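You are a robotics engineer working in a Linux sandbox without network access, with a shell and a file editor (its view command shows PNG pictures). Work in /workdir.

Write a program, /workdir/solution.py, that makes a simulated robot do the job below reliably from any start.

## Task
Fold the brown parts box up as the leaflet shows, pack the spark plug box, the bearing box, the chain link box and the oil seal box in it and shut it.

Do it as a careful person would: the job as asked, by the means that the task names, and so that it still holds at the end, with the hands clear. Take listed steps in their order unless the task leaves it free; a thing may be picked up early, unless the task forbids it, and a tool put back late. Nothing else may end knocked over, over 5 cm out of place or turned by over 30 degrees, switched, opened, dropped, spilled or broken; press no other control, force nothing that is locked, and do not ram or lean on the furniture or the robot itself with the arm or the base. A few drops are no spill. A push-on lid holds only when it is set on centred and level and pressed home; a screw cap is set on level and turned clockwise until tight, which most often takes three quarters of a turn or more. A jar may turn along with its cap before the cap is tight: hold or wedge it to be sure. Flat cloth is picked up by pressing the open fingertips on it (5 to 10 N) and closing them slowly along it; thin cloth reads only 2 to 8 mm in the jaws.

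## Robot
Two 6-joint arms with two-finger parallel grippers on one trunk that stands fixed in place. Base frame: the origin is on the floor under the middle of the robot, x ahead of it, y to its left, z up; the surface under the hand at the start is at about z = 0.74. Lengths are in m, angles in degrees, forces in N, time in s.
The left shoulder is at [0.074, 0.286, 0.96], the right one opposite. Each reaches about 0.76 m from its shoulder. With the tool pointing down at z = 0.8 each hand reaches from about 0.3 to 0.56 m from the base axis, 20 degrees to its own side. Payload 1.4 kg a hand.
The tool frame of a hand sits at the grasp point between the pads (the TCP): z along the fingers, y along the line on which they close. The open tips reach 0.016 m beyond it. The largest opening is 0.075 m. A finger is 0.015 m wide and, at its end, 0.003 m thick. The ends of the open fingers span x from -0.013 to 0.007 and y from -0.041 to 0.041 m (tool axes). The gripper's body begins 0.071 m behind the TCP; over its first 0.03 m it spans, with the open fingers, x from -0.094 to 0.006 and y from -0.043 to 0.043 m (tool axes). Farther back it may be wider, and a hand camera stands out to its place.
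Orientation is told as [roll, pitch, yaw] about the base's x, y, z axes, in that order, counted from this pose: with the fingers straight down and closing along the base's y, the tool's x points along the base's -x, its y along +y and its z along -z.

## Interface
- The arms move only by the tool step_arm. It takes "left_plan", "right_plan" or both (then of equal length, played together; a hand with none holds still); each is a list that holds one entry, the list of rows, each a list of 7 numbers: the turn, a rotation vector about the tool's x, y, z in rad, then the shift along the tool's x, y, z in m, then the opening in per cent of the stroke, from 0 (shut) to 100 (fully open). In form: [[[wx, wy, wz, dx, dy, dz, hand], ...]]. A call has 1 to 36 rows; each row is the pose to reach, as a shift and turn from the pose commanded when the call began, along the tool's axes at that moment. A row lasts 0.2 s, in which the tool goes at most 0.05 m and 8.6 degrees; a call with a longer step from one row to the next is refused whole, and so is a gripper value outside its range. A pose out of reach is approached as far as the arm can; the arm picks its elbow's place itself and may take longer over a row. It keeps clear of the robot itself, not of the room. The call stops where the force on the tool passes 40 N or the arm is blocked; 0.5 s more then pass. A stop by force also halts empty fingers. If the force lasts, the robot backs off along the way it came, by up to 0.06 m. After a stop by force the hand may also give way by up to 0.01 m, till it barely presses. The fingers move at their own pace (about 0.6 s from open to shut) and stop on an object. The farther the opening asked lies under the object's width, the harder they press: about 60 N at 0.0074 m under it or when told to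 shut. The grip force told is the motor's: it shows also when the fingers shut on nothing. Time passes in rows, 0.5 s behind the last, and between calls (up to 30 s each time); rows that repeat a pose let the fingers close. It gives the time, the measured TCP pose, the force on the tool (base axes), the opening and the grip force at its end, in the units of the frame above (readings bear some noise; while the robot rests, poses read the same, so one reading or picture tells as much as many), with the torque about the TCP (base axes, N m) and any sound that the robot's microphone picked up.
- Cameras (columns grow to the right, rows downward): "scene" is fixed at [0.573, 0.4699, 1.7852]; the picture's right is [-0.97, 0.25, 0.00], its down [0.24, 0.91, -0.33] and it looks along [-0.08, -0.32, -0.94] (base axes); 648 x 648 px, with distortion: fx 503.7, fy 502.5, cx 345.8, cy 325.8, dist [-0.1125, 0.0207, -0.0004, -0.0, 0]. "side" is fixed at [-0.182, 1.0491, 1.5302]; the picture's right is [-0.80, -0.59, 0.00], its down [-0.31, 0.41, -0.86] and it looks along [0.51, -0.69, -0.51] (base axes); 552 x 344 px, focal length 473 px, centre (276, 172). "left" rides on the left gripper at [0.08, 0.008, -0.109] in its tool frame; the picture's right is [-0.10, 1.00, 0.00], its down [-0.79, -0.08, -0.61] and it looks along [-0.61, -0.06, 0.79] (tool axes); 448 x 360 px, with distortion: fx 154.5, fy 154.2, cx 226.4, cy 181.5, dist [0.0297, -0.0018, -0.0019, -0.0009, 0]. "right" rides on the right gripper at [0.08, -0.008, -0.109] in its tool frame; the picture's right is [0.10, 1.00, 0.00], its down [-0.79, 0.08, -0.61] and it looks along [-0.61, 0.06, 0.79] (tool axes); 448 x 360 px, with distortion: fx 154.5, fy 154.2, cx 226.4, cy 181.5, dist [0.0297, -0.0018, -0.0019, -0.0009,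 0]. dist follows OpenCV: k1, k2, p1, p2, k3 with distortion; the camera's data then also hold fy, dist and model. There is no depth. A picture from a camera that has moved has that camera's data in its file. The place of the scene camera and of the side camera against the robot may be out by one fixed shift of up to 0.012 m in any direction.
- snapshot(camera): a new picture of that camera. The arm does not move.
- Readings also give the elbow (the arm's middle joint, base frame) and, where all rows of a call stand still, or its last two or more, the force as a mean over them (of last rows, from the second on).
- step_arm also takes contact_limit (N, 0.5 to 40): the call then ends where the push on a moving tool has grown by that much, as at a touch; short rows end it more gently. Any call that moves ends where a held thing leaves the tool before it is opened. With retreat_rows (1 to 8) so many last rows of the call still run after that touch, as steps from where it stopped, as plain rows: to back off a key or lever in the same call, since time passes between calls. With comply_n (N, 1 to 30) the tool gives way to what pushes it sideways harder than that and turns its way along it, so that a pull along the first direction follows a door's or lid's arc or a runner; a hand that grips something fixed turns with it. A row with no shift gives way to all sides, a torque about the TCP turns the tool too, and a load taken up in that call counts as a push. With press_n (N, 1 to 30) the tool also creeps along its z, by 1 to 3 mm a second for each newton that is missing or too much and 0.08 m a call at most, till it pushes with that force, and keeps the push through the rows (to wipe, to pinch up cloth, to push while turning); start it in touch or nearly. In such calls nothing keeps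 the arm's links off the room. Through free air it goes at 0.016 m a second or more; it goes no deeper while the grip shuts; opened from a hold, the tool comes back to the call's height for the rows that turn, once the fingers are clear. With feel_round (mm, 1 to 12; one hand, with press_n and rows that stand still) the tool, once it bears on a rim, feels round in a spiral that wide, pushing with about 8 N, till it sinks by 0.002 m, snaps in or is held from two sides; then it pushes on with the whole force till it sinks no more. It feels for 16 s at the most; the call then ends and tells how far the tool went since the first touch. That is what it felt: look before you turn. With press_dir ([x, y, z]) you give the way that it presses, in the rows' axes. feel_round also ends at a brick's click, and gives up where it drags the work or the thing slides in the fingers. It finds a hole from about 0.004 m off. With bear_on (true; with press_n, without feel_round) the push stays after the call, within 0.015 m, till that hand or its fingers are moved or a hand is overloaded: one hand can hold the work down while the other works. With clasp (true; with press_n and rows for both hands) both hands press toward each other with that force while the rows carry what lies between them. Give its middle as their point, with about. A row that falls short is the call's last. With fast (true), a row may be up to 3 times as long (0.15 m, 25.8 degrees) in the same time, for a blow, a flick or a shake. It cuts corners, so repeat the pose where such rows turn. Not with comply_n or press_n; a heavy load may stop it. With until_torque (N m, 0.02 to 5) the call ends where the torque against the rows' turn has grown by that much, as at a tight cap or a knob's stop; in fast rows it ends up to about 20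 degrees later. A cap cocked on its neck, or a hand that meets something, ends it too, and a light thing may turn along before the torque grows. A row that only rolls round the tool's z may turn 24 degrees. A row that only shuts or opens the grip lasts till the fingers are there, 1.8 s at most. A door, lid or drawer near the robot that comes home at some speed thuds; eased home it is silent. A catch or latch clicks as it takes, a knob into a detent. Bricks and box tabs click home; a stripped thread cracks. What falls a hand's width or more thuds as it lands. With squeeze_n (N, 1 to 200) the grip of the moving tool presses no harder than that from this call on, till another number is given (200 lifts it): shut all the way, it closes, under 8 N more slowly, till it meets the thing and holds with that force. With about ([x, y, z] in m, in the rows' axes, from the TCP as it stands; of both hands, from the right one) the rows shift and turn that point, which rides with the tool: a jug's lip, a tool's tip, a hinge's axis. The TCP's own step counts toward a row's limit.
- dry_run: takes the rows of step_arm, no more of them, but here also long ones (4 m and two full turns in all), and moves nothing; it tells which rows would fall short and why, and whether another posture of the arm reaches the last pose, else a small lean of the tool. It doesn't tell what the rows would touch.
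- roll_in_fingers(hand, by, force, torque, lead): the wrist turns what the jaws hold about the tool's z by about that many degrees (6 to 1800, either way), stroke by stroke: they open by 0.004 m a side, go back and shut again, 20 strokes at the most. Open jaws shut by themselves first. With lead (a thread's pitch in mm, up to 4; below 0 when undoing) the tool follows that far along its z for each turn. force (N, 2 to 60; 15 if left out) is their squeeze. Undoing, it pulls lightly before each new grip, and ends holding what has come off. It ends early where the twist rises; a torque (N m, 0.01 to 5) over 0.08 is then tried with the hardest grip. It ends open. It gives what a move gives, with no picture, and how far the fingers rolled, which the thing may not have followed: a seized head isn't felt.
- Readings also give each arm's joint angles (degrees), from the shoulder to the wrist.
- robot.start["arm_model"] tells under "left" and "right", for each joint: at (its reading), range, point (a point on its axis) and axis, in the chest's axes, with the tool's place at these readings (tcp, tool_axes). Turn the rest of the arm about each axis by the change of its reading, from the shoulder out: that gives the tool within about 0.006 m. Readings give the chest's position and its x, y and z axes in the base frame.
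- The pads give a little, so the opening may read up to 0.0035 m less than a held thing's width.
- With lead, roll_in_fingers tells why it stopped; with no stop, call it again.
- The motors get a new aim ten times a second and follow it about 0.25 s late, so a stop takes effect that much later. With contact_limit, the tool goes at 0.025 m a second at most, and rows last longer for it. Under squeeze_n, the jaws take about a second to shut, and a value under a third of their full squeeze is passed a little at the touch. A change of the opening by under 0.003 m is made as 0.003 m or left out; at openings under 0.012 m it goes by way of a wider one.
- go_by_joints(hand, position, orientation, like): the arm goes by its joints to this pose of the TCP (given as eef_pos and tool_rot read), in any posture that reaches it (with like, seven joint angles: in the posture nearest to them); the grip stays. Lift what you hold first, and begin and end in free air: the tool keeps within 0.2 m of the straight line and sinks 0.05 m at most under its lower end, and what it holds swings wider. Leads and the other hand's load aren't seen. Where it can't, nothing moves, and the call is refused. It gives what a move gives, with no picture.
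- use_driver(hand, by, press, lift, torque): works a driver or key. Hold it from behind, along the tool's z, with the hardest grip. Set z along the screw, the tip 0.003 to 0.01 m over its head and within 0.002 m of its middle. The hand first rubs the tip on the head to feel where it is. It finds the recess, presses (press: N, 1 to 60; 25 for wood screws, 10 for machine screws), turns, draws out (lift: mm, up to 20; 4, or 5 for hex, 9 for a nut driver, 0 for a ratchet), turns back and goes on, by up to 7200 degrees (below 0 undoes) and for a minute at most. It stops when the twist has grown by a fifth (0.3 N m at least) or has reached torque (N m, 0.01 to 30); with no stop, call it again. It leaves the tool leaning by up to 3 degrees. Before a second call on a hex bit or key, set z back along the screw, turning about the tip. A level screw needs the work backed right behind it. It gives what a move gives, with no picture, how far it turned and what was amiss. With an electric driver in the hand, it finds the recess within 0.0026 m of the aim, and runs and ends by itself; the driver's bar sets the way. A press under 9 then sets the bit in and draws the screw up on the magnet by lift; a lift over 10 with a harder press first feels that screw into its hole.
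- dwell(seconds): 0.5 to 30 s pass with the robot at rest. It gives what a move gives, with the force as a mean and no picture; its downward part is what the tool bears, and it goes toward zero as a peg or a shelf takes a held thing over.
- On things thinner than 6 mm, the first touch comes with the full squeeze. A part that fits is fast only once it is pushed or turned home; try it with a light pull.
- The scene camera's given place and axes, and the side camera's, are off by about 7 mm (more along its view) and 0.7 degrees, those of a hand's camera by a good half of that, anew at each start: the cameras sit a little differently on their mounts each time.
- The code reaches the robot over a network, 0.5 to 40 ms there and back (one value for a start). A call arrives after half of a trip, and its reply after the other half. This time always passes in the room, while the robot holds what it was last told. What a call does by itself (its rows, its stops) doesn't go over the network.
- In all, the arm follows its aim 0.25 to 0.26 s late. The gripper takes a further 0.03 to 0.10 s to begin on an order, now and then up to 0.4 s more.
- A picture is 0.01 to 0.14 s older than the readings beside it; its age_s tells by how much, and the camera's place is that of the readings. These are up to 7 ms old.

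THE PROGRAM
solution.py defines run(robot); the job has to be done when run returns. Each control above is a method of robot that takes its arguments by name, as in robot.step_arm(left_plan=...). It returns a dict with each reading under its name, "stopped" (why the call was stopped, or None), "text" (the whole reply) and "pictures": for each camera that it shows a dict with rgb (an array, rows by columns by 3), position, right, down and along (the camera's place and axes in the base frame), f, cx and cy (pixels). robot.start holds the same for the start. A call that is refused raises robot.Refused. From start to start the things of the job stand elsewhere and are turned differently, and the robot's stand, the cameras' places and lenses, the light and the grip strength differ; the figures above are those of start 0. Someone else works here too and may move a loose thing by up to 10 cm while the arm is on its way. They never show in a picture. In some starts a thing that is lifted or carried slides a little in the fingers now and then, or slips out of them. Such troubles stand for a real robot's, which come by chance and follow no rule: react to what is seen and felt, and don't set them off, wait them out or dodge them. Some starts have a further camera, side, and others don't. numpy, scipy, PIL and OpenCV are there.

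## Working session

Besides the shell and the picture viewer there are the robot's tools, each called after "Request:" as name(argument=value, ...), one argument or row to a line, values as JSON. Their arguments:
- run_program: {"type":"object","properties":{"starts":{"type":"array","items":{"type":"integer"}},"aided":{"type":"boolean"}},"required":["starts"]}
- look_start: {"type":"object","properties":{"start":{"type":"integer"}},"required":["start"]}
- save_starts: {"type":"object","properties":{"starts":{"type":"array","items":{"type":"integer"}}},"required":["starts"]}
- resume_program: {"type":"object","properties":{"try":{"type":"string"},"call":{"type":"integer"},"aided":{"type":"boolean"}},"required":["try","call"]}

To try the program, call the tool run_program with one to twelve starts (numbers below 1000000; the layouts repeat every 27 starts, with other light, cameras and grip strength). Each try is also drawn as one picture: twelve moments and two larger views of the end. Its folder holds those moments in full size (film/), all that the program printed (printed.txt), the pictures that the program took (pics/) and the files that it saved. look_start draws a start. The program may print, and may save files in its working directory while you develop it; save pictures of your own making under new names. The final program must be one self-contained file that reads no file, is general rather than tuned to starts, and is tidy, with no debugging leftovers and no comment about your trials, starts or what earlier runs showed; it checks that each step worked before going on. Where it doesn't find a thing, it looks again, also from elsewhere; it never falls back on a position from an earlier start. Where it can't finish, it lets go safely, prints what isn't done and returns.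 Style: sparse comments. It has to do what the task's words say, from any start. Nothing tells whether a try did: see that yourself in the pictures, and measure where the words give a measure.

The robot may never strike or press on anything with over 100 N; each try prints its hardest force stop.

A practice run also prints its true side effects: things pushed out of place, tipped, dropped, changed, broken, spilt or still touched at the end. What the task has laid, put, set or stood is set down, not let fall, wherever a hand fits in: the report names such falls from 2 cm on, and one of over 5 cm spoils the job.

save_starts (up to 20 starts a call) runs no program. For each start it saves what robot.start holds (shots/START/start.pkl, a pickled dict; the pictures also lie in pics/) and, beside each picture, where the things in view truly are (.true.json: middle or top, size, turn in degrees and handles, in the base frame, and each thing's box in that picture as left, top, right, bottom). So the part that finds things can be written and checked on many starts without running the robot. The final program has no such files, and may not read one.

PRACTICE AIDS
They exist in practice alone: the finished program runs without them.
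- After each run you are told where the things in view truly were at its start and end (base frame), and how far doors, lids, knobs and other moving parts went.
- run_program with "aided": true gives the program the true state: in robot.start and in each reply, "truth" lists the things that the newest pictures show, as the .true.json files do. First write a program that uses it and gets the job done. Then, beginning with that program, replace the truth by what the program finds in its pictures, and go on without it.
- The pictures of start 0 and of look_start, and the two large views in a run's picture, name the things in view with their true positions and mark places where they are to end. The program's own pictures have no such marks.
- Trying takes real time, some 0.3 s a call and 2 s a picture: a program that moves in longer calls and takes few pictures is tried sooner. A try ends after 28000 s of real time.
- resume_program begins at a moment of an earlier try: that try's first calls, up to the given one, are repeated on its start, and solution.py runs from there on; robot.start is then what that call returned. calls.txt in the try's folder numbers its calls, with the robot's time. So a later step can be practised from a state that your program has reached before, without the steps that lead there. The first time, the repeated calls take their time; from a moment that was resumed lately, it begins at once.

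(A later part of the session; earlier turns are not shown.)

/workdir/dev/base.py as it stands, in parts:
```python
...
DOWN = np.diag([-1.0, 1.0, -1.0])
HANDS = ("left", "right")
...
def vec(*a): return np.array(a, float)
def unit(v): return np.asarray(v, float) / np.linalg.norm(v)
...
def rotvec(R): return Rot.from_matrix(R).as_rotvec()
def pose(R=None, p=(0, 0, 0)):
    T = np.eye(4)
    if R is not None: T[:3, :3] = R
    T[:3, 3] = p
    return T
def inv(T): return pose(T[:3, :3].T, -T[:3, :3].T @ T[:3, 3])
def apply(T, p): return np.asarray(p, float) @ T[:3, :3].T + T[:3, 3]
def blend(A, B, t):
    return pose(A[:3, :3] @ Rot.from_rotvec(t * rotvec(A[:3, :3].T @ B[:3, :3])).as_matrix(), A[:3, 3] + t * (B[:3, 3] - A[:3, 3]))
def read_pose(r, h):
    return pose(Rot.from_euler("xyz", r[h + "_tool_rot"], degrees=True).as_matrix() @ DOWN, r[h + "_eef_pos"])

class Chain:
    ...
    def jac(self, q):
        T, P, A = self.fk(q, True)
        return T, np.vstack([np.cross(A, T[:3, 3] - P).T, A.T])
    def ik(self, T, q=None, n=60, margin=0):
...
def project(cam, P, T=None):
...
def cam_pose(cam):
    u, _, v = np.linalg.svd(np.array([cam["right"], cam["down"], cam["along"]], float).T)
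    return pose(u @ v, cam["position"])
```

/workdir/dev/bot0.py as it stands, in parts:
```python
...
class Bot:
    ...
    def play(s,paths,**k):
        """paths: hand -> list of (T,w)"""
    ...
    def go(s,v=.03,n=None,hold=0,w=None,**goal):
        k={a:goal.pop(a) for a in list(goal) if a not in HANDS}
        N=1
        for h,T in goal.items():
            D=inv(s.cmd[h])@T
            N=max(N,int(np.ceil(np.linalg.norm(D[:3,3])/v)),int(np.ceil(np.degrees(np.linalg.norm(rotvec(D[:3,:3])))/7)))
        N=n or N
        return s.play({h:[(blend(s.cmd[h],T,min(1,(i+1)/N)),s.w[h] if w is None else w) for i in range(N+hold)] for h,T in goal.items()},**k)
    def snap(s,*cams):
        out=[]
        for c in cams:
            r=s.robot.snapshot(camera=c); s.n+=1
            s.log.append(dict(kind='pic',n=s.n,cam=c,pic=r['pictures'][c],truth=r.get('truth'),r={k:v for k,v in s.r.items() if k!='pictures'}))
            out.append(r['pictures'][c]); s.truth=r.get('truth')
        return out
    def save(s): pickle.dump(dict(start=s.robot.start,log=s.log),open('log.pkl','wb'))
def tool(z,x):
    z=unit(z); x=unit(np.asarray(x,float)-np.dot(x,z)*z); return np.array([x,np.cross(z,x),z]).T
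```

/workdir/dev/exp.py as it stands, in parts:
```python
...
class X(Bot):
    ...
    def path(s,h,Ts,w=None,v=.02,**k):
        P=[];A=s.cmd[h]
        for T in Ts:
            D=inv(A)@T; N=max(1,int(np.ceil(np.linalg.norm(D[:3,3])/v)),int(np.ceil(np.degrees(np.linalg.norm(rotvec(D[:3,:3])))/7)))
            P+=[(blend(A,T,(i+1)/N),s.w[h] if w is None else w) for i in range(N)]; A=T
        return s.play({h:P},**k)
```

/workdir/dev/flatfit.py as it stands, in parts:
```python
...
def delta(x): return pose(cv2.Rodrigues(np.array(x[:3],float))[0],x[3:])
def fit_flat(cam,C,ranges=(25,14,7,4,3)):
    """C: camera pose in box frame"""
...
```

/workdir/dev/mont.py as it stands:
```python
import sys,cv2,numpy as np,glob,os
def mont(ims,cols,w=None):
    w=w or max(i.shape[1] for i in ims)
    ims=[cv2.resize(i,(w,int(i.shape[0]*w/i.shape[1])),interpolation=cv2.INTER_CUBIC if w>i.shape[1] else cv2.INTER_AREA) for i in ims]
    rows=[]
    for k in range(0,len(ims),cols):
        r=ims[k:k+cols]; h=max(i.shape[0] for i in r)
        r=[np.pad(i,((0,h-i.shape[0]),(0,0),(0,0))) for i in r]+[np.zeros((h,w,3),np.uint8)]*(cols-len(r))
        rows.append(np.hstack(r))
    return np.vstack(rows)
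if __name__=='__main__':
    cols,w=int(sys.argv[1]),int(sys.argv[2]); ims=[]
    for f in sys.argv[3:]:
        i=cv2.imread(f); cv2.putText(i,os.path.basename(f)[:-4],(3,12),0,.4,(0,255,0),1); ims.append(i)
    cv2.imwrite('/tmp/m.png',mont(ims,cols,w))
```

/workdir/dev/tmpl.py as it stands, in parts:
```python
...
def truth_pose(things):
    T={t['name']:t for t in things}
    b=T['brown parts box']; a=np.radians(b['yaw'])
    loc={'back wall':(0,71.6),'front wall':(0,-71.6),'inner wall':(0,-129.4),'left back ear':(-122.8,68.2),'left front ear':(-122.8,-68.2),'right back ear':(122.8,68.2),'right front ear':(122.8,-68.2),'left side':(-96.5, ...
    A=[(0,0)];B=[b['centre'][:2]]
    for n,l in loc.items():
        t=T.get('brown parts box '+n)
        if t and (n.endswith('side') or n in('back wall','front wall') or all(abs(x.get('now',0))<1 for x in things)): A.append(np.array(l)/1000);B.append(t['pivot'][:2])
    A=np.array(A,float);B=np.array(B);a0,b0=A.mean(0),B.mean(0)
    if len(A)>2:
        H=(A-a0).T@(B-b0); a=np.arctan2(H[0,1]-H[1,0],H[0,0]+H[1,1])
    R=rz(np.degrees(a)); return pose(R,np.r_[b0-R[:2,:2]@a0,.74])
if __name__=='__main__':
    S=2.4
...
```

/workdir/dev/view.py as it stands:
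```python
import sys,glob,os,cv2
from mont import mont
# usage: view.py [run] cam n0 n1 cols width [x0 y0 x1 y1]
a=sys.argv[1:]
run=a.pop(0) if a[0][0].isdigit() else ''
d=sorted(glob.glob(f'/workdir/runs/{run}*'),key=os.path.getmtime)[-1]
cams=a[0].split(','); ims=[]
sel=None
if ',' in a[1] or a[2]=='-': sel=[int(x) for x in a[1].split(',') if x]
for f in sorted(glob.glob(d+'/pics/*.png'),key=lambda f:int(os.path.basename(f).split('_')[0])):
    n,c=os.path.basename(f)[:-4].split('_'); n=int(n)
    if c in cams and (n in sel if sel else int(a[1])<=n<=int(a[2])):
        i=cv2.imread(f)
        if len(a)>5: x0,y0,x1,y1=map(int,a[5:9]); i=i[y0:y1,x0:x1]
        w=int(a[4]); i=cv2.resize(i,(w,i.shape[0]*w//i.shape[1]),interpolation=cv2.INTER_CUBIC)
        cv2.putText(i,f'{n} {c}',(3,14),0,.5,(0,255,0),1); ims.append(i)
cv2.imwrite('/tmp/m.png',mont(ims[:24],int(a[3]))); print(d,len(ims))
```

View /tmp/m.png

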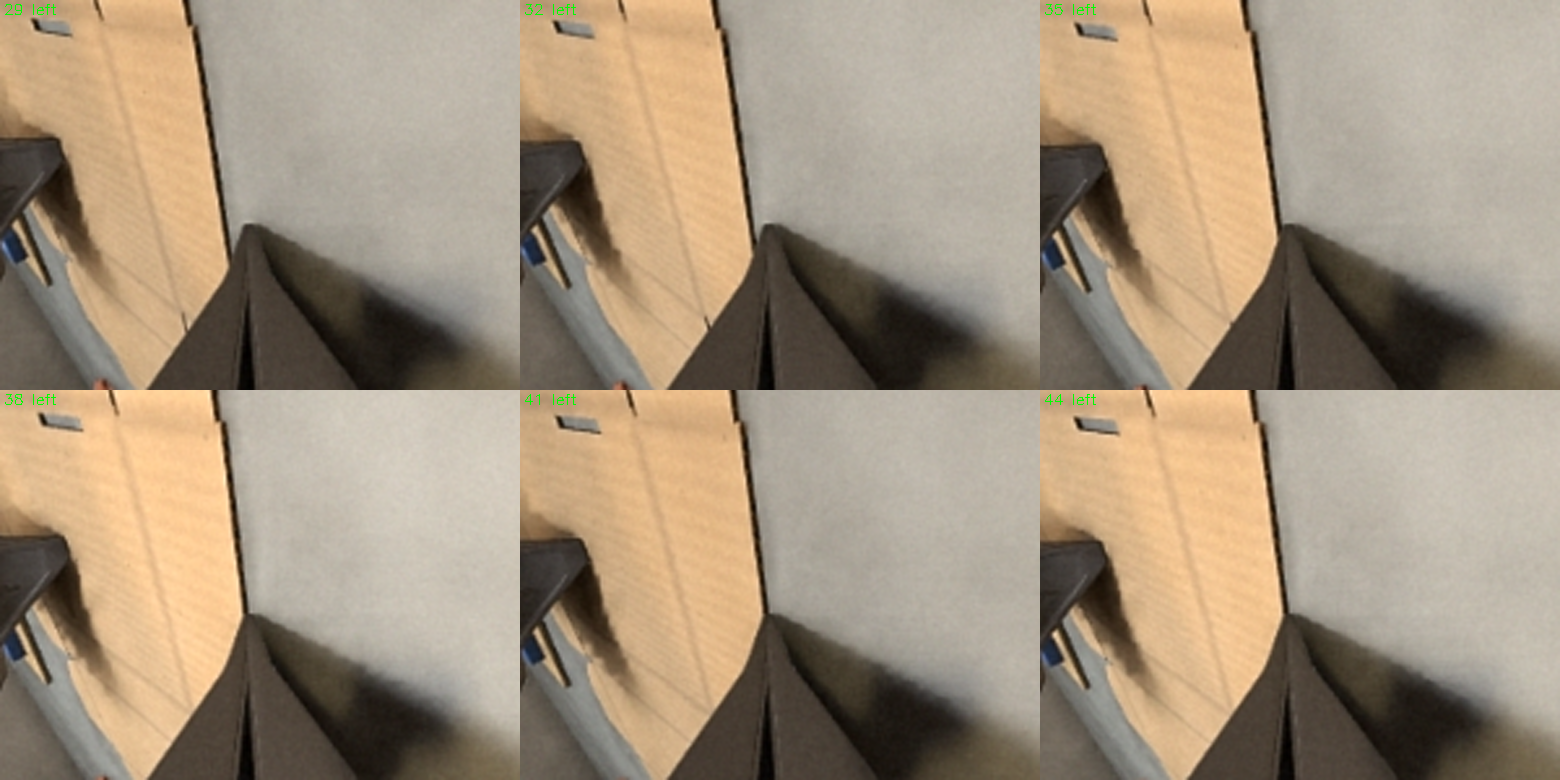

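```bash
cd /workdir/dev; cat > /tmp/t.py <<'E'
import sys,pickle; sys.path.insert(0,'/workdir/dev')
from flatfit import *
from tmpl import truth_pose
L=pickle.load(open('/workdir/runs/005_start0/log.pkl','rb'))
for e in L['log']:
    if e['kind']=='pic' and e['cam']=='left':
        B=truth_pose(e['truth'])
        c=e['pic']; C0=inv(B)@cam_pose(c); C,n,m=fit_flat(c,C0)
        M=read_pose(e['r'],'left'); Tt=B@C@inv(cam_pose(c))@M
        t=vec(0,0,.016)
        print(e['n'],n,round(m,2),'tip',np.round(apply(inv(B)@Tt,t)*1000,1),'read',np.round(apply(inv(B)@M,t)*1000,1),'dr',np.round(np.degrees(rotvec(Tt[:3,:3]@M[:3,:3].T))@B[:3,:3],1),np.array(e['r']['left_joint angles'])[[0,1,3,4,5,6]])
E
python3 /tmp/t.py
```

```text
2 178 0.22 tip [-170.6    5.5   70.1] read [-173.5   -0.5   69. ] dr [-1.3  0.8  0.6] [ -0.9  72.6  36.9  86.   49.4 -23.7]
19 145 0.18 tip [-158.8   -6.4   25.3] read [-159.6  -11.7   23.4] dr [-1.3  0.7  0.8] [ -0.8  74.6  44.3  78.5  48.4 -25.2]
29 135 0.18 tip [-158.3   -3.2   -0.4] read [-156.4   -8.6   -0.6] dr [-1.1  0.5  1. ] [ -0.6  77.5  44.3  75.2  47.5 -25.5]
32 135 0.2 tip [-154.7   -3.7   -0.3] read [-151.9   -9.2   -0.9] dr [-1.1  0.5  1. ] [  0.   76.1  46.9  73.2  47.7 -24.6]
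35 135 0.21 tip [-150.6   -4.2   -0. ] read [-146.9   -9.9   -0.8] dr [-1.1  0.6  1. ] [  0.6  74.9  49.   71.5  48.  -23.9]
38 128 0.23 tip [-146.1   -4.    -0.3] read [-143.4   -9.8   -0.8] dr [-1.1  0.6  0.9] [  1.   74.3  50.2  70.6  47.8 -23.4]
41 128 0.21 tip [-146.1   -3.2   -0.4] read [-143.7   -9.4    0.4] dr [-1.2  0.6  0.8] [  1.1  73.8  50.7  70.2  48.4 -23.3]
44 127 0.19 tip [-145.7   -3.4   -0.5] read [-144.    -9.3    1. ] dr [-1.2  0.6  0.8] [  1.2  73.5  50.8  70.1  48.7 -23.3]
47 125 0.23 tip [-137.2   -3.4    6.8] read [-136.4   -9.     8.1] dr [-1.3  0.8  0.7] [  1.9  72.3  51.9  70.   47.8 -23.1]
50 132 0.21 tip [-132.2   -3.    14.1] read [-132.8   -8.7   15.3] dr [-1.3  0.7  0.7] [  2.2  71.2  52.6  70.2  47.4 -22.6]
53 130 0.23 tip [-125.1   -5.    24.7] read [-125.8  -10.6   25.2] dr [-1.3  1.   0.7] [  3.   69.3  54.3  70.3  47.2 -21.8]
56 116 0.23 tip [-115.5   -7.7   33.1] read [-116.7  -12.8   32.3] dr [-1.3  1.2  0.7] [  4.   67.4  56.6  69.6  47.  -20.5]
59 117 0.2 tip [-104.6   -7.8   37.9] read [-106.3  -13.1   36.8] dr [-1.4  1.4  0.7] [  5.1  65.7  58.7  68.   46.7 -18.9]
62 125 0.25 tip [-92.6  -7.9  35. ] read [-95.8 -13.6  38.5] dr [-1.4  0.6  0.4] [  6.3  64.4  61.   66.1  46.5 -17.3]
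65 159 0.18 tip [-166.2    6.    63.3] read [-168.3   -0.9   61.1] dr [-0.9  0.8  0.7] [ -1.8  73.4  37.6  84.8  47.3 -26.8]
```

```bash
cd /workdir/dev; cat > /tmp/t.py <<'E'
import sys,pickle; sys.path.insert(0,'/workdir/dev')
from flatfit import *
S=8; ys=np.arange(-80,80,1/S); zs=np.arange(25,-70,-1/S)
Y,Z=np.meshgrid(ys,zs); G=np.stack([np.full(Y.shape,6.),Y,Z],-1)/1000
out=[]
for h in HANDS:
    ims=[]
    for s in range(40):
        d=pickle.load(open(f'../shots/{s}/start.pkl','rb')); c=d['pictures'][h]
        C=inv(read_pose(d,h))@cam_pose(c)
        if s<4: print(h,s,C[:3,3],C[:3,2],C[:3,0],c['f'],c['rgb'].shape,d[h+'_width'])
        uv=project(c,G,C).astype('f4'); ims.append(cv2.remap(c['rgb'],uv[...,0],uv[...,1],cv2.INTER_CUBIC).astype('f4'))
    m=np.median(ims,0); m=(255*(m/255).clip(0,1)**.6).astype('u1')[...,::-1].copy()
    for y in range(-70,80,10): cv2.line(m,(int((y+80)*S),0),(int((y+80)*S),760),(0,255,0),1)
    for z in range(-60,30,10): cv2.line(m,(0,int((25-z)*S)),(1280,int((25-z)*S)),(0,255,0) if z else (0,0,255),1)
    out.append(m)
cv2.imwrite('/tmp/m.png',cv2.resize(np.vstack(out),None,fx=.7,fy=.7,interpolation=cv2.INTER_AREA))
E
python3 /tmp/t.py
```

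```text
left 0 [ 0.0804  0.008  -0.1078] [-0.6087 -0.0597  0.7912] [-0.0974  0.9952  0.0002] 154.5 (360, 448, 3) 0.0752
left 1 [ 0.0804  0.0078 -0.1075] [-0.6087 -0.0592  0.7912] [-0.0976  0.9952 -0.0006] 154.5 (360, 448, 3) 0.0751
left 2 [ 0.0805  0.0081 -0.1077] [-0.6098 -0.0586  0.7904] [-0.0967  0.9953 -0.0008] 154.5 (360, 448, 3) 0.075
left 3 [ 0.0804  0.0078 -0.1082] [-0.6089 -0.0612  0.7909] [-0.0971  0.9953  0.0022] 154.5 (360, 448, 3) 0.075
right 0 [ 0.0801 -0.0082 -0.1099] [-0.6091  0.0593  0.7909] [0.0977 0.9952 0.0006] 154.5 (360, 448, 3) 0.0752
right 1 [ 0.0805 -0.0082 -0.1097] [-0.6091  0.0595  0.7908] [ 0.0968  0.9953 -0.0003] 154.5 (360, 448, 3) 0.0751
right 2 [ 0.0803 -0.0087 -0.1101] [-0.6086  0.0609  0.7912] [0.0997 0.995  0.0001] 154.5 (360, 448, 3) 0.075
right 3 [ 0.0805 -0.0086 -0.1096] [-0.6096  0.059   0.7905] [0.0978 0.9952 0.0011] 154.5 (360, 448, 3) 0.075
```

View /tmp/m.png

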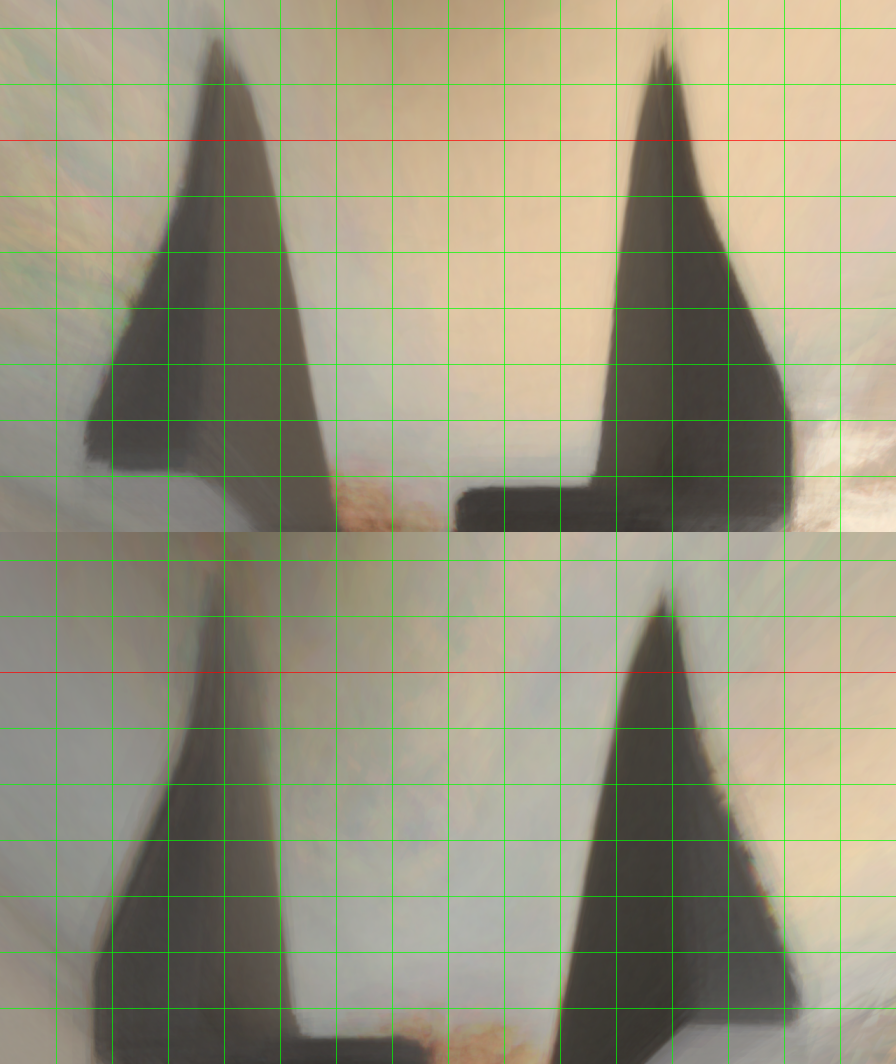

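```bash
cd /workdir/dev; cat > fing.py <<'E'
from flatfit import *
# finger outline (mm): x, thickness beyond the pad, z
OUTER=np.array([(6,2.6,14),(6,3.6,8),(6,5.0,0),(6,6.2,-6),(6,8.2,-12),(6,11.8,-20),(6,16,-29),(6,20,-38)],float)
INNER=np.array([(-4,0,13),(-8,0,7),(-12,0,1),(-18,0,-5),(-24,0,-11),(-30,0,-17),(-36,0,-23)],float)
TIPZ=np.array([17.])
def finger_pts(w,OUTER=OUTER,INNER=INNER,TIPZ=TIPZ):
    P=[];N=[];Tn=[];idx=[]
    for sg in (1,-1):
        for k,(L,n) in enumerate(((OUTER,1),(INNER,-1))):
            if k and w<.04: continue
            for i in range(len(L)-1):
                for t in (0,.33,.66):
                    p=L[i]+t*(L[i+1]-L[i]); d=unit(L[i+1]-L[i])
                    P.append((p[0],sg*(w*500+p[1]),p[2])); Tn.append((d[0],sg*d[1],d[2])); N.append((0,sg*n,0))
        for y in (.9,1.3):
            P.append((6,sg*(w*500+y),TIPZ[0])); Tn.append((0,1,0)); N.append((0,0,1))
    return np.array(P)/1000,np.array(Tn,float),np.array(N,float)
def edge_targets(cam,C,P,Tn,N,rg):
    V=np.log(cv2.GaussianBlur(cam['rgb'].astype('f4').mean(-1),(0,0),.5)+60)
    V=cv2.GaussianBlur(cam['rgb'].astype('f4').mean(-1),(0,0),.5)
    uv=project(cam,P,C); d=project(cam,P+Tn*1e-3,C)-uv; d/=np.linalg.norm(d,axis=1)[:,None]
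    n=np.c_[-d[:,1],d[:,0]]; n*=np.sign(((project(cam,P+N*1e-3,C)-uv)*n).sum(1))[:,None]
    s=np.arange(-rg-1,rg+1.1,.5); X=uv[:,None]+s[None,:,None]*n[:,None]
    prof=map_coordinates(V,[X[...,1],X[...,0]],order=1,mode='nearest')
    g=prof[:,4:]-prof[:,:-4]; k=g.argmax(1); i=np.arange(len(k)); ok=(g[i,k]>18)&(k>0)&(k<g.shape[1]-1)
    k=np.clip(k,1,g.shape[1]-2); off=s[2:-2][k]+.25*(g[i,k+1]-g[i,k-1])/(2*g[i,k]-g[i,k-1]-g[i,k+1]+1e-9)
    return uv+off[:,None]*n,n,ok
def fit_mount(pics,C0,model=()):
    """pics: [(cam,width)], C0: camera in tool frame as read -> true"""
    x=np.zeros(6)
    for rg in (10,6,3,2):
        obs=[]
        for c,w in pics:
            P,Tn,N=finger_pts(w,*model); t,n,ok=edge_targets(c,C0@delta(x),P,Tn,N,rg); obs.append((c,P,t,n,ok))
        f=lambda x: np.concatenate([((project(c,P[ok],C0@delta(x))-t[ok])*n[ok]).sum(1) for c,P,t,n,ok in obs]+[x[:3]/.004*.7,x[3:]/.0025*.3])
        r=least_squares(f,x,loss='soft_l1',f_scale=.4); x=r.x
    return C0@delta(x),x,obs,np.median(np.abs(r.fun[:-6]))
if __name__=='__main__':
    import pickle
    D=[]
    for s in range(40):
        d=pickle.load(open(f'../shots/{s}/start.pkl','rb'))
        for h in HANDS: D.append(([(d['pictures'][h],d[h+'_width'])],inv(read_pose(d,h))@cam_pose(d['pictures'][h])))
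    L=pickle.load(open('/workdir/runs/004_start0/log.pkl','rb')); L5=pickle.load(open('/workdir/runs/005_start0/log.pkl','rb'))
    e=[e for e in L['log'] if e['kind']=='pic' and e['cam']=='left'][2]; e5=[e for e in L5['log'] if e['kind']=='pic' and e['cam']=='left'][0]
    both=([(e['pic'],e['r']['left_width']),(e5['pic'],0.)],D[0][1])
    O,I,Z=OUTER.copy(),INNER.copy(),TIPZ.copy()
    for it in range(5):
        R=[fit_mount(*d,(O,I,Z)) for d in D]; X=np.array([r[1] for r in R]); print('mean',np.median(X,0)*1000,'sd',X.std(0)*1000,'res',np.median([r[3] for r in R]))
        xm=np.median(X,0); Cs=[d[1]@delta(r[1]-xm) for d,r in zip(D,R)]
        def mk(v):
            o,i=O.copy(),I.copy(); o[:,1]+=v[:8]; i[:,0]+=v[8:15]; return o,i,Z+v[15]
        def f(v):
            P=finger_pts(.0751,*mk(v))[0]
            return np.concatenate([((project(r[2][0][0],P,C)-r[2][0][2])*r[2][0][3]).sum(1)[r[2][0][4]] for r,C in zip(R,Cs)])
        O,I,Z=mk(least_squares(f,np.zeros(16),loss='soft_l1',f_scale=.3).x)
        print(O[:,1],I[:,0],Z)
    for p in (both[0][:1],both[0][1:],both[0],D[0][0]):
        C,x,obs,m=fit_mount(p,both[1],(O,I,Z)); print(x*1000,m,(C[:3,3]-both[1][:3,3])*1000)
E
python3 fing.py
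```

```text
mean [-13.8839   0.0037  -0.2818   1.139   -1.0655   0.7177] sd [7.0218 0.531  3.7534 2.2869 2.647  4.6539] res 0.48515499947850016
[ 3.2549  4.4941  6.2285  7.6306  9.0238 12.4168 16.1717 19.9508] [ -6.8009 -11.7645 -16.8036 -21.3672 -24.3898 -27.9384 -30.1649] [17.3108]
mean [-2.2805 -0.0413 -0.3313  1.1237 -0.5884  1.3199] sd [1.9731 1.0426 3.293  2.3324 2.5755 4.728 ] res 0.14146001608703956
[ 3.3924  4.6251  6.322   7.3864  9.0724 12.3923 16.2261 19.8687] [ -7.7921 -12.5716 -16.5223 -20.1998 -24.1367 -27.9819 -30.8939] [17.163]
mean [-2.2889 -0.1028 -0.4363  1.1146 -0.6033  1.2872] sd [2.1487 1.0205 3.1695 2.3394 2.5793 4.7009] res 0.1438688107988853
[ 3.3843  4.609   6.3279  7.4031  9.0281 12.3615 16.2057 19.8357] [ -7.5361 -12.1821 -16.3547 -20.0933 -24.0433 -27.8552 -30.986 ] [17.079]
mean [-2.321  -0.0585 -0.4307  1.1165 -0.4989  1.1534] sd [2.0956 1.0374 3.2022 2.3404 2.5843 4.7043] res 0.143481717065102
[ 3.4144  4.6628  6.3744  7.4276  9.0737 12.3968 16.2931 19.7189] [ -7.5606 -12.1502 -16.3228 -19.9296 -24.0538 -27.7929 -30.9113] [17.1416]
mean [-2.0529 -0.0567 -0.458   1.1157 -0.4777  1.1115] sd [1.9564 1.0241 3.1973 2.34   2.5862 4.7037] res 0.14528071282223615
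[ 3.4259  4.671   6.3837  7.4328  9.0867 12.4051 16.321  19.7266] [ -7.5255 -12.1519 -16.3014 -19.8939 -24.0638 -27.7789 -30.9071] [17.1572]
[-3.6713 -1.28   -7.3107  0.1882 -3.5663  8.5181] 0.191151585089292 [-2.3947 -0.0472  8.9205]
[ 0.3138  0.0346 -0.0024  0.5776 -5.4173 -5.5916] 0.15081875831885005 [ 7.6129  1.3254 -1.1107]
[-14.992    8.1469  -3.7267  -1.2166  -5.7655   9.6891] 0.46343369992265404 [-1.2389 -1.3461 11.1916]
[-3.5196 -1.1054 -1.4579  0.5058 -4.0179  9.2024] 0.14395463673532416 [-2.4865  0.2628  9.7382]
```

```bash
cd /workdir/dev; cat > /tmp/t.py <<'E'
import sys,pickle; sys.path.insert(0,'/workdir/dev')
from fing import *
from scipy.sparse import lil_matrix
D=[]
for s in range(40):
    d=pickle.load(open(f'../shots/{s}/start.pkl','rb'))
    for h in HANDS: D.append([[(d['pictures'][h],d[h+'_width'])],inv(read_pose(d,h))@cam_pose(d['pictures'][h])])
L5=pickle.load(open('/workdir/runs/005_start0/log.pkl','rb'))
for i,h in enumerate(HANDS):
    for e in [e for e in L5['log'] if e['kind']=='pic' and e['cam']==h][:2]: D[i][0].append((e['pic'],0.))
O,I,Z=OUTER.copy(),INNER.copy(),TIPZ.copy()
O[:,1]=[3.4,4.6,6.3,7.4,9.1,12.4,16.3,19.7]; I[:,0]=[-7.5,-12.1,-16.3,-19.9,-24,-27.8,-30.9]
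X=np.array([fit_mount(d[0][:1],d[1],(O,I,Z))[1] for d in D])
def mk(v):
    o,i=O.copy(),I.copy(); o[:,1]+=v[:8]; i[:,0]+=v[8:15]; o[:,0]+=v[16]+v[17]*o[:,2]/50; return o,i,Z+v[15]
import fing
v=np.zeros(18)
for it in range(4):
    obs=[]
    for k,d in enumerate(D):
        for c,w in d[0]:
            P,Tn,N=finger_pts(w,*mk(v)); obs.append((k,c,w,*edge_targets(c,d[1]@delta(X[k]),P,Tn,N,4 if it<2 else 2)))
    def f(a):
        m=mk(a[:18]); x=a[18:].reshape(-1,6)/1000; P={True:finger_pts(.0751,*m)[0],False:finger_pts(0,*m)[0]}
        return np.concatenate([((project(c,P[w>.04],D[k][1]@delta(x[k]))-t)*n).sum(1)[ok]*(1 if k>1 else 2) for k,c,w,t,n,ok in obs]+[(x/[.004,.004,.004,.003,.003,.003]*.4).ravel()])
    a=np.r_[v,X.ravel()*1000]; S=lil_matrix((len(f(a)),len(a))); r0=0
    for k,c,w,t,n,ok in obs: S[r0:r0+ok.sum(),:18]=1; S[r0:r0+ok.sum(),18+6*k:24+6*k]=1; r0+=ok.sum()
    for j in range(len(a)-18): S[r0+j,18+j]=1
    r=least_squares(f,a,jac_sparsity=S,loss='soft_l1',f_scale=.5,max_nfev=30); v=r.x[:18]; X=r.x[18:].reshape(-1,6)/1000
    print(np.median(np.abs(r.fun)),'mean',X.mean(0)*1000,'sd',X.std(0)*1000, X[:2]*1000)
print(*mk(v),sep='\n')
off=np.array([(d[1]@delta(x))[:3,3]-d[1][:3,3] for d,x in zip(D,X)])*1000
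print(off[::2].mean(0),off[1::2].mean(0),off.std(0),off[:2])
E
python3 /tmp/t.py
```

```text
0.09822109945196202 mean [ 0.311   0.5341 -0.3361  0.756  -0.7308  2.5559] sd [2.7414 1.6667 3.7391 2.2179 2.4369 4.7493] [[ 0.6472  4.8414 -1.8675 -0.447  -4.1554 10.7802]
 [-0.3319  2.4404  1.5126 -1.8022 -1.5183  9.0766]]
0.09354548262312945 mean [ 0.2785  0.4216 -0.1379  0.7819 -0.28    1.8434] sd [2.799  1.755  3.6072 2.219  2.4295 4.7515] [[ 1.2785  5.3822 -1.3146 -0.5082 -3.5755  9.991 ]
 [-0.3955  2.8911  1.8628 -1.8288 -0.9956  8.1899]]
0.0980059322193176 mean [ 0.2824  0.405  -0.2238  0.7823 -0.1367  1.5427] sd [2.7036 1.7173 3.561  2.2181 2.432  4.7456] [[ 1.1003  4.8291 -0.9155 -0.4247 -3.4757  9.7185]
 [-1.3898  1.8824  2.0984 -1.6835 -0.992   7.9375]]
0.09773109554127683 mean [ 0.2737  0.4084 -0.2598  0.7811  0.0473  1.2129] sd [2.8071 1.7602 3.5992 2.2128 2.4171 4.755 ] [[ 1.4733  4.9592 -0.9292 -0.4498 -3.2365  9.3839]
 [-1.1652  1.8631  1.7588 -1.6753 -0.7789  7.6221]]
[[  8.4528   1.3413  14.    ]
 [  8.5353   2.6471   8.    ]
 [  8.6452   3.9113   0.    ]
 [  8.7276   4.939   -6.    ]
 [  8.81     5.8404 -12.    ]
 [  8.92     8.6657 -20.    ]
 [  9.0436  12.362  -29.    ]
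 [  9.1673  15.9534 -38.    ]]
[[ -6.1179   0.      13.    ]
 [-11.4536   0.       7.    ]
 [-16.6445   0.       1.    ]
 [-20.5725   0.      -5.    ]
 [-24.4143   0.     -11.    ]
 [-28.2773   0.     -17.    ]
 [-32.2107   0.     -23.    ]]
[17.0097]
[-0.8218  0.6083 -0.3923] [-0.711   0.9494  2.2541] [3.206  2.2675 4.2369] [[-3.1192 -0.7592  9.4037]
 [-4.1931 -1.2756  6.5038]]
```

```bash
cd /workdir/dev; python3 - <<'E'
import re
s=open('fing.py').read()
s=re.sub(r"OUTER=np.array.*\nINNER=.*\n","OUTER=np.array([(8.4,1.35,14),(8.5,2.65,8),(8.6,3.9,0),(8.7,4.95,-6),(8.8,5.85,-12),(8.9,8.65,-20),(9,12.35,-29),(9.1,15.95,-38)],float)\nINNER=np.array([(-6.1,0,13),(-11.4,0,7),(-16.6,0,1),(-20.6,0,-5),(-24.4,0,-11),(-28.3,0,-17),(-32.2,0,-23)],float)\n",s,1)
s=s.replace("x[3:]/.0025*.3","x[3:]/.004*.3")
open('fing.py','w').write(s)
E
cat > /tmp/t.py <<'E'
import sys,pickle; sys.path.insert(0,'/workdir/dev')
from base import *
A=[];Tq=[];dq=[]
for run,n0,n1 in (('004',0,67),('005',3,99)):
  L=pickle.load(open(f'/workdir/runs/{run}_start0/log.pkl','rb')); prev={}
  for e in L['log']:
    if e['kind']=='move' and n0<e['n']<n1:
      for h in e['hands']:
        ch=Chain(L['start'],h); q=np.array(e['r'][h+'_joint angles'])[[0,1,3,4,5,6]]
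        qc,_=ch.ik(e['cmd'][h],q); qm,_=ch.ik(read_pose(e['r'],h),q); T,J=ch.jac(q)
        tau=J.T@np.r_[e['r'][h+'_force'],e['r'][h+'_wrist_torque']]
        A.append(np.radians(qm-qc)); Tq.append(tau)
        if run=='005' and e['n']<40: print(e['n'],h,(qm-qc).round(2),tau.round(2))
A=np.array(A);Tq=np.array(Tq)
for j in range(6):
    k=np.polyfit(A[:,j],Tq[:,j],1); print(j,k,'res',np.std(Tq[:,j]-np.polyval(k,A[:,j])),'sd tau',Tq[:,j].std(),'pct deg',np.degrees(np.percentile(A[:40,j],[10,90])))
E
python3 /tmp/t.py
```

```text
4 right [ 0.12 -0.32 -0.39  1.68 -0.02 -0.55] [-0.04 -1.25 -0.59 -0.08 -0.19  0.  ]
6 right [ 0.08 -0.24 -0.47  1.21 -0.01 -0.42] [ 0.28 -1.36 -0.46  0.02 -0.35  0.  ]
8 right [ 0.15 -0.36 -0.44  1.06 -0.02 -0.36] [-0.32 -1.55 -0.86 -0.21 -0.15 -0.01]
10 right [ 0.17 -0.33 -0.29  0.97  0.05 -0.37] [-0.24 -0.96 -0.37 -0.03 -0.09 -0.02]
12 right [ 0.11 -0.65 -0.07  0.8  -0.09 -0.27] [ 0.5  -2.36 -0.86 -0.03 -0.51  0.06]
14 right [-0.01 -0.87 -0.13  0.4  -0.96 -0.13] [-0.73 -3.51 -0.05  0.68 -0.6  -0.06]
16 right [-0.18 -0.91 -0.49  0.26 -2.06  0.12] [-1.18 -5.93 -1.81 -0.02 -0.82  0.13]
18 left [ 0.45 -3.2   5.05 -2.17  1.29  1.95] [1.04 0.94 2.21 2.17 0.1  0.27]
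20 left [ 0.39 -4.1   6.95 -3.56  0.92  1.79] [ 0.83 -0.09  1.08  1.48 -0.14  0.26]
22 left [ 0.33 -3.87  6.69 -3.47  0.94  1.72] [ 1.55  1.05  2.6   2.65 -0.04  0.37]
24 left [ 0.31 -3.49  6.04 -3.05  0.89  1.52] [0.93 0.91 2.11 2.14 0.09 0.26]
26 left [ 0.31 -3.6   5.99 -2.85  0.68  1.57] [ 1.49  0.38  2.28  2.69 -0.16  0.28]
28 left [-0.33 -2.87  4.54 -1.98  0.39  0.8 ] [-4.44 -4.32 -3.51 -1.41  0.25 -0.16]
31 left [-0.48 -2.7   4.01 -1.68  0.92  0.67] [-5.43 -5.64 -4.18 -1.28  0.31 -0.16]
34 left [-0.48 -2.99  4.36 -1.93  1.29  0.52] [-5.34 -4.79 -3.66 -1.18  0.48 -0.16]
37 left [-0.54 -2.78  3.93 -1.65  1.31  0.44] [-5.46 -4.59 -3.66 -1.28  0.6  -0.22]
0 [276.7274  -0.6587] res 1.2277300839264425 sd tau 1.5934921629648797 pct deg [-0.1369  0.1534]
1 [17.6216 -0.2851] res 1.6179220829559606 sd tau 1.662741704731031 pct deg [-0.5444  0.313 ]
2 [-2.9519 -0.2144] res 2.0003627587603185 sd tau 2.0034895426544965 pct deg [-0.3484  0.6421]
3 [-6.9404 -0.109 ] res 1.5212456713976432 sd tau 1.5319313364117308 pct deg [-1.6741  1.0688]
4 [7.6338 0.0489] res 0.25417196996567504 sd tau 0.286906602408285 pct deg [-1.2856  1.2615]
5 [ 3.5145 -0.0665] res 0.1705197005863145 sd tau 0.18135057372565214 pct deg [-1.3184  1.5157]<stdin>:3: DeprecationWarning: 'count' is passed as positional argument
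```

```bash
cd /workdir/dev; cat > exp.py <<'E'
from bot0 import *
from fing import *
from tmpl import truth_pose
import builtins
SH={'inner wall':'in','wall top':'top','front wall':'fw','right front ear':'rfe','left front ear':'lfe','right side':'rs','left side':'ls','back wall':'bw','right back ear':'rbe','left back ear':'lbe','lid':'lid','lid flap':'flap','left lid wing':'lw','right lid wing':'rw'}
def log(*a):
    with open('log.txt','a') as f: builtins.print(*a,file=f)
def state(truth):
    o=''
    for t in truth or []:
        if t['name']=='brown parts box': o=f"box {t['centre']} {t['yaw']:.0f} t{t['tilt']} "+o
        if 'now' in t and abs(t['now'])>.4: o+=f" {SH[t['name'][16:]]}={t['now']:.0f}"
    return o
class X(Bot):
    def __init__(s,robot):
        super().__init__(robot)
        s.B0=truth_pose(robot.start['truth']); s.B={h:s.B0 for h in HANDS}; s.M={}; s.M0={}
        for h in HANDS:
            c=s.r['pictures'][h]; s.M0[h]=inv(s.T(h))@cam_pose(c)
            s.M[h]=fit_mount([(c,s.r[h+'_width'])],s.M0[h])[0]
    def jump(s,h,T):
        e=Rot.from_matrix(T[:3,:3]@DOWN).as_euler('xyz',degrees=True)
        s.r=s.robot.go_by_joints(hand=h,position=T[:3,3].tolist(),orientation=e.tolist()); s.cmd[h]=T; s.n+=1
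    def locate(s,h,quiet=False):
        c=s.snap(h)[0]; C,n,m=fit_flat(c,inv(s.B[h])@s.T(h)@s.M[h],(14,7,4,3))
        if n>50: s.B[h]=s.T(h)@s.M[h]@inv(C)
        if not quiet: log('locate',h,n,round(m,2),'tip',s.tip(h))
    def at(s,h,p,R,tip=(0,0,16)):
        return s.B[h]@pose(R,np.array(p)/1000-R@np.array(tip)/1000)
    def tip(s,h,tip=(0,0,16)): return np.round(apply(inv(s.B[h])@s.T(h),np.array(tip)/1000)*1000,1)
    def force(s,h): return np.round(np.array(s.r[h+'_force'])@s.B[h][:3,:3],1)
    def rep(s,tag,h,tip=(0,0,16),cams=('scene',)):
        s.snap(*cams)
        log(f'{s.n} t={s.r["clock"]}',tag,'cmd',np.round(apply(inv(s.B[h])@s.cmd[h],np.array(tip)/1000)*1000,1),'tip',s.tip(h,tip),'F',s.force(h),state(s.truth))
    def path(s,h,Ts,w=None,v=.02,**k):
        P=[];A=s.cmd[h]
        for T in Ts:
            D=inv(A)@T; N=max(1,int(np.ceil(np.linalg.norm(D[:3,3])/v)),int(np.ceil(np.degrees(np.linalg.norm(rotvec(D[:3,:3])))/7)))
            P+=[(blend(A,T,(i+1)/N),s.w[h] if w is None else w) for i in range(N)]; A=T
        return s.play({h:P},**k)
    def wait(s,t):
        s.r=s.robot.dwell(seconds=t); s.n+=1
E
cat > /workdir/solution.py <<'E'
import sys
sys.path.insert(0,'/workdir/dev')
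from exp import *
def run(robot):
    b=X(robot)
    Rr=tool((-.2,.1,-.97),(0,-1,0)); Rl=tool((.6,0.2,-.77),(0,-1,0))
    b.jump('left',b.at('left',(-165,-20,70),Rl)); b.jump('right',b.at('right',(20,-20,70),Rr))
    b.go(left=b.cmd['left'],right=b.cmd['right'],w=0,hold=3)
    b.locate('left'); b.locate('right')
    b.path('right',[b.at('right',(10,-20,20),Rr)]); b.locate('right')
    for z in (5,-5,-10):
        b.path('right',[b.at('right',(10,-20,z),Rr)]); b.rep('r','right')
    b.path('left',[b.at('left',(-168,-20,20),Rl)]); b.locate('left')
    for z in (5,-2):
        b.path('left',[b.at('left',(-162,-20,z),Rl)]); b.locate('left',1); b.rep('l','left')
    for x in (-150,-144,-138,-133):
        b.path('left',[b.at('left',(x,-20,-2),Rl)]); b.locate('left',1); b.rep('l','left')
    for a in (5,10,20,30,45,60,75,90):
        r=37; b.path('left',[b.at('left',(-96.5-r*np.cos(np.radians(a)),-20,r*np.sin(np.radians(a))),Rl)]); b.rep(f'a{a}','left',cams=('left','scene'))
    b.path('left',[b.at('left',(-170,-20,60),Rl)]); b.rep('off','left',cams=('left','scene'))
    for i in range(3):
        b.wait(5); b.rep('wait','left')
    b.save()
E
```

```text
(no output)
```

Request:
run_program(
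  starts=[0],
  aided=true,
)

```text
start 0: the program ran to its end; ended at 41 s after 66 calls; force stops 4, the hardest at 45 N; side effects: none; picture: runs/006_start0/film.png
truly, at the start (base frame, m): brown parts box middle [0.434, 0.036, 0.741], turned -108.0 degrees; spark plug box middle [0.468, -0.346, 0.76], turned 53.0 degrees; brown parts box inside top [0.436, 0.035, 0.743], turned -108.0 degrees; bearing box middle [0.519, -0.279, 0.758], turned 53.0 degrees; chain link box middle [0.375, -0.276, 0.758], turned 53.0 degrees; oil seal box middle [0.427, -0.209, 0.757], turned 53.0 degrees; brown parts box inner wall middle [0.287, 0.083, 0.741], turned to -0.0 degrees (shut 90.0, open 0.0); brown parts box wall top middle [0.314, 0.074, 0.741], turned to -0.0 degrees (shut 90.0, open 0.0); brown parts box front wall middle [0.341, 0.066, 0.741], turned to -0.0 degrees (shut 90.0, open 0.0); brown parts box right front ear middle [0.304, -0.051, 0.741], turned to -0.0 degrees (shut 90.0, open 0.0); brown parts box right side middle [0.397, -0.08, 0.741], turned to 0.0 degrees (shut 90.0, open 0.0); brown parts box left front ear middle [0.378, 0.182, 0.741], turned to -0.0 degrees (shut 90.0, open 0.0); order board middle [0.449, -0.276, 0.744], turned 53.0 degrees; brown parts box left side middle [0.471, 0.152, 0.741], turned to 0.0 degrees (shut 90.0, open 0.0); brown parts box back wall middle [0.527, 0.006, 0.741], turned to -0.0 degrees (shut 90.0, open 0.0); brown parts box right back ear middle [0.489, -0.11, 0.741], turned to 0.0 degrees (shut 90.0, open 0.0)
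truly, at the end (base frame, m): brown parts box middle [0.428, 0.02, 0.742], turned -108.0 degrees; spark plug box middle [0.468, -0.346, 0.76], turned 53.0 degrees; brown parts box inside top [0.43, 0.019, 0.743], turned -108.0 degrees; bearing box middle [0.519, -0.279, 0.758], turned 53.0 degrees; chain link box middle [0.375, -0.276, 0.758], turned 53.0 degrees; oil seal box middle [0.427, -0.209, 0.757], turned 53.0 degrees; brown parts box front wall middle [0.336, 0.05, 0.742], turned to 0.0 degrees (shut 90.0, open 0.0); brown parts box left side middle [0.466, 0.136, 0.742], turned to 0.0 degrees (shut 90.0, open 0.0); brown parts box wall top middle [0.308, 0.059, 0.742], turned to 0.0 degrees (shut 90.0, open 0.0); brown parts box left front ear middle [0.373, 0.166, 0.742], turned to 0.1 degrees (shut 90.0, open 0.0); brown parts box back wall middle [0.521, -0.01, 0.742], turned to -0.0 degrees (shut 90.0, open 0.0); brown parts box right side middle [0.39, -0.096, 0.742], turned to 0.0 degrees (shut 90.0, open 0.0); brown parts box inner wall middle [0.281, 0.068, 0.742], turned to 0.0 degrees (shut 90.0, open 0.0); brown parts box right front ear middle [0.298, -0.066, 0.742], turned to 0.0 degrees (shut 90.0, open 0.0); brown parts box left back ear middle [0.558, 0.106, 0.742], turned to 0.0 degrees (shut 90.0, open 0.0); brown parts box right back ear middle [0.482, -0.126, 0.742], turned to 0.0 degrees (shut 90.0, open 0.0)
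truly, parts that move: brown parts box inner wall turns from 90 (shut) to 0 (open) degrees: -0 at the start, -0 to -0 on the way, 0 at the end; brown parts box wall top turns from 90 (shut) to 0 (open) degrees: -0 at the start, -0 to -0 on the way, 0 at the end; brown parts box front wall turns from 90 (shut) to 0 (open) degrees: -0 at the start, -0 to -0 on the way, 0 at the end; brown parts box right front ear turns from 90 (shut) to 0 (open) degrees: -0 at the start, -0 to -0 on the way, 0 at the end; brown parts box right side turns from 90 (shut) to 0 (open) degrees: 0 at the start, 0 to 0 on the way, 0 at the end; brown parts box left front ear turns from 90 (shut) to 0 (open) degrees: -0 at the start, -0 to 0.1 on the way, 0.1 at the end; brown parts box left side turns from 90 (shut) to 0 (open) degrees: 0 at the start, 0 to 0 on the way, 0 at the end; brown parts box back wall turns from 90 (shut) to 0 (open) degrees: -0 at the start, -0 to -0 on the way, -0 at the end
   # 28 ['stops so far: 1, the hardest at 40 N', 'stopped in row 1 (left hand): the force on the tool passed its limit at 40 N (the readings are from after the stop); the commanded pose is now the measured one']
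   # 31 ['stops so far: 1, the hardest at 40 N']
   # 34 ['stops so far: 2, the hardest at 41 N', 'stopped in row 1 (left hand): the force on the tool passed its limit at 41 N (the readings are from after the stop); the commanded pose is now the measured one']
   # 37 ['stops so far: 3, the hardest at 42 N', 'stopped in row 2 (left hand): the force on the tool passed its limit at 42 N (the readings are from after the stop); the commanded pose is now the measured one']
   # 40 ['stops so far: 4, the hardest at 45 N', 'stopped in row 2 (left hand): the force on the tool passed its limit at 45 N (the readings are from after the stop); the commanded pose is now the measured one']
   # 43 ['stops so far: 4, the hardest at 45 N']
   # 46 ['stops so far: 4, the hardest at 45 N']
   # 49 ['stops so far: 4, the hardest at 45 N']
   # 52 ['stops so far: 4, the hardest at 45 N']
   # 55 ['stops so far: 4, the hardest at 45 N']
   # 58 ['stops so far: 4, the hardest at 45 N']
```

```bash
cd /workdir/dev; cat $(ls -td ../runs/*|head -1)/log.txt;  python3 view.py left 24 70 4 400 130 80 330 230
```

```text
locate left 166 0.19 tip [-168.   -20.1   75. ]
locate right 171 0.23 tip [ 29.4 -14.6  67.2]
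locate right 133 0.21 tip [ 11.8 -18.5  22.3]
9 t=6.6 r cmd [ 10. -20.   5.] tip [ 11.8 -19.7   7.3] F [0.8 0.8 2.9] box [0.434, 0.036, 0.741] -108 t0 
11 t=7.4 r cmd [ 10. -20.  -5.] tip [ 10.5 -19.5   2.3] F [ 5.  -0.4 13. ] box [0.434, 0.036, 0.741] -108 t0 
13 t=8.1 r cmd [ 10. -20. -10.] tip [ 11.1 -20.    1. ] F [ 8.9 -0.1 20.6] box [0.434, 0.036, 0.741] -108 t0 
locate left 135 0.19 tip [-169.3  -21.7   22.8]
18 t=10.1 l cmd [-164.2  -21.1    5.4] tip [-165.7  -24.     7.9] F [-4.   1.2  5.6] box [0.434, 0.036, 0.741] -108 t0 
21 t=10.9 l cmd [-163.3  -19.6   -0.9] tip [-165.7  -24.     7.7] F [-4.4 -6.6 14.7] box [0.434, 0.036, 0.741] -108 t0 
24 t=11.7 l cmd [-149.8  -18.4   -4.9] tip [-162.2  -22.3    4.3] F [-19.8  -1.4  20.8] box [0.434, 0.036, 0.741] -108 t0 
27 t=12.6 l cmd [-147.8  -21.3    1.3] tip [-165.   -23.7    7.7] F [-21.9  -3.3  21.1] box [0.434, 0.036, 0.741] -108 t0 
30 t=13.9 l cmd [-157.7  -24.9    8.5] tip [-157.7  -24.9    8.5] F [-3.   0.1  5.7] box [0.434, 0.036, 0.741] -108 t0 
33 t=14.9 l cmd [-139.   -16.5    2.7] tip [-157.8  -25.1    8.7] F [-24.6  -4.   31.4] box [0.434, 0.036, 0.741] -108 t0 
36 t=16.0 a5 cmd [-162.   -22.2   12.6] tip [-162.   -22.2   12.6] F [-5.2 -1.1 10.2] box [0.434, 0.036, 0.741] -108 t0 
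39 t=17.3 a10 cmd [-161.8  -22.    13. ] tip [-161.8  -22.    13. ] F [-7.9  3.5  7.5] box [0.434, 0.036, 0.741] -108 t0 
42 t=18.6 a20 cmd [-153.2  -20.    14.1] tip [-153.2  -20.    14.1] F [ 1.9 -3.3  1.5] box [0.432, 0.03, 0.742] -108 t0 
45 t=19.6 a30 cmd [-128.5  -20.    18.5] tip [-145.1  -19.7   14. ] F [-12.    2.9   6.4] box [0.43, 0.026, 0.742] -108 t0 
48 t=20.4 a45 cmd [-122.7  -20.    26.2] tip [-139.4  -19.6   16.2] F [-8.2  5.4 -0.5] box [0.428, 0.021, 0.741] -108 t0 
51 t=21.1 a60 cmd [-115.  -20.   32.] tip [-120.1  -21.6   24.7] F [-3.2  6.4 -3.6] box [0.428, 0.02, 0.742] -108 t0 
54 t=21.9 a75 cmd [-106.1  -20.    35.7] tip [-110.4  -24.6   29.7] F [-2.7  6.6 -3.2] box [0.428, 0.02, 0.742] -108 t0 
57 t=22.7 a90 cmd [-96.5 -20.   37. ] tip [-100.5  -25.9   31. ] F [-2.4  7.  -3.9] box [0.428, 0.02, 0.742] -108 t0 
60 t=24.1 off cmd [-170.  -20.   60.] tip [-175.   -18.3   57.3] F [ 3.3 -6.8  1.4] box [0.428, 0.02, 0.742] -108 t0 
62 t=29.7 wait cmd [-170.  -20.   60.] tip [-174.3  -21.    58.3] F [ 3.8 -7.5  1.8] box [0.428, 0.02, 0.742] -108 t0 
64 t=35.3 wait cmd [-170.  -20.   60.] tip [-174.3  -21.    58.3] F [ 3.6 -7.5  1.6] box [0.428, 0.02, 0.742] -108 t0 
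66 t=40.8 wait cmd [-170.  -20.   60.] tip [-174.3  -21.    58.3] F [ 4.  -6.5  0.5] box [0.428, 0.02, 0.742] -108 t0 
/workdir/runs/006_start0 13
```

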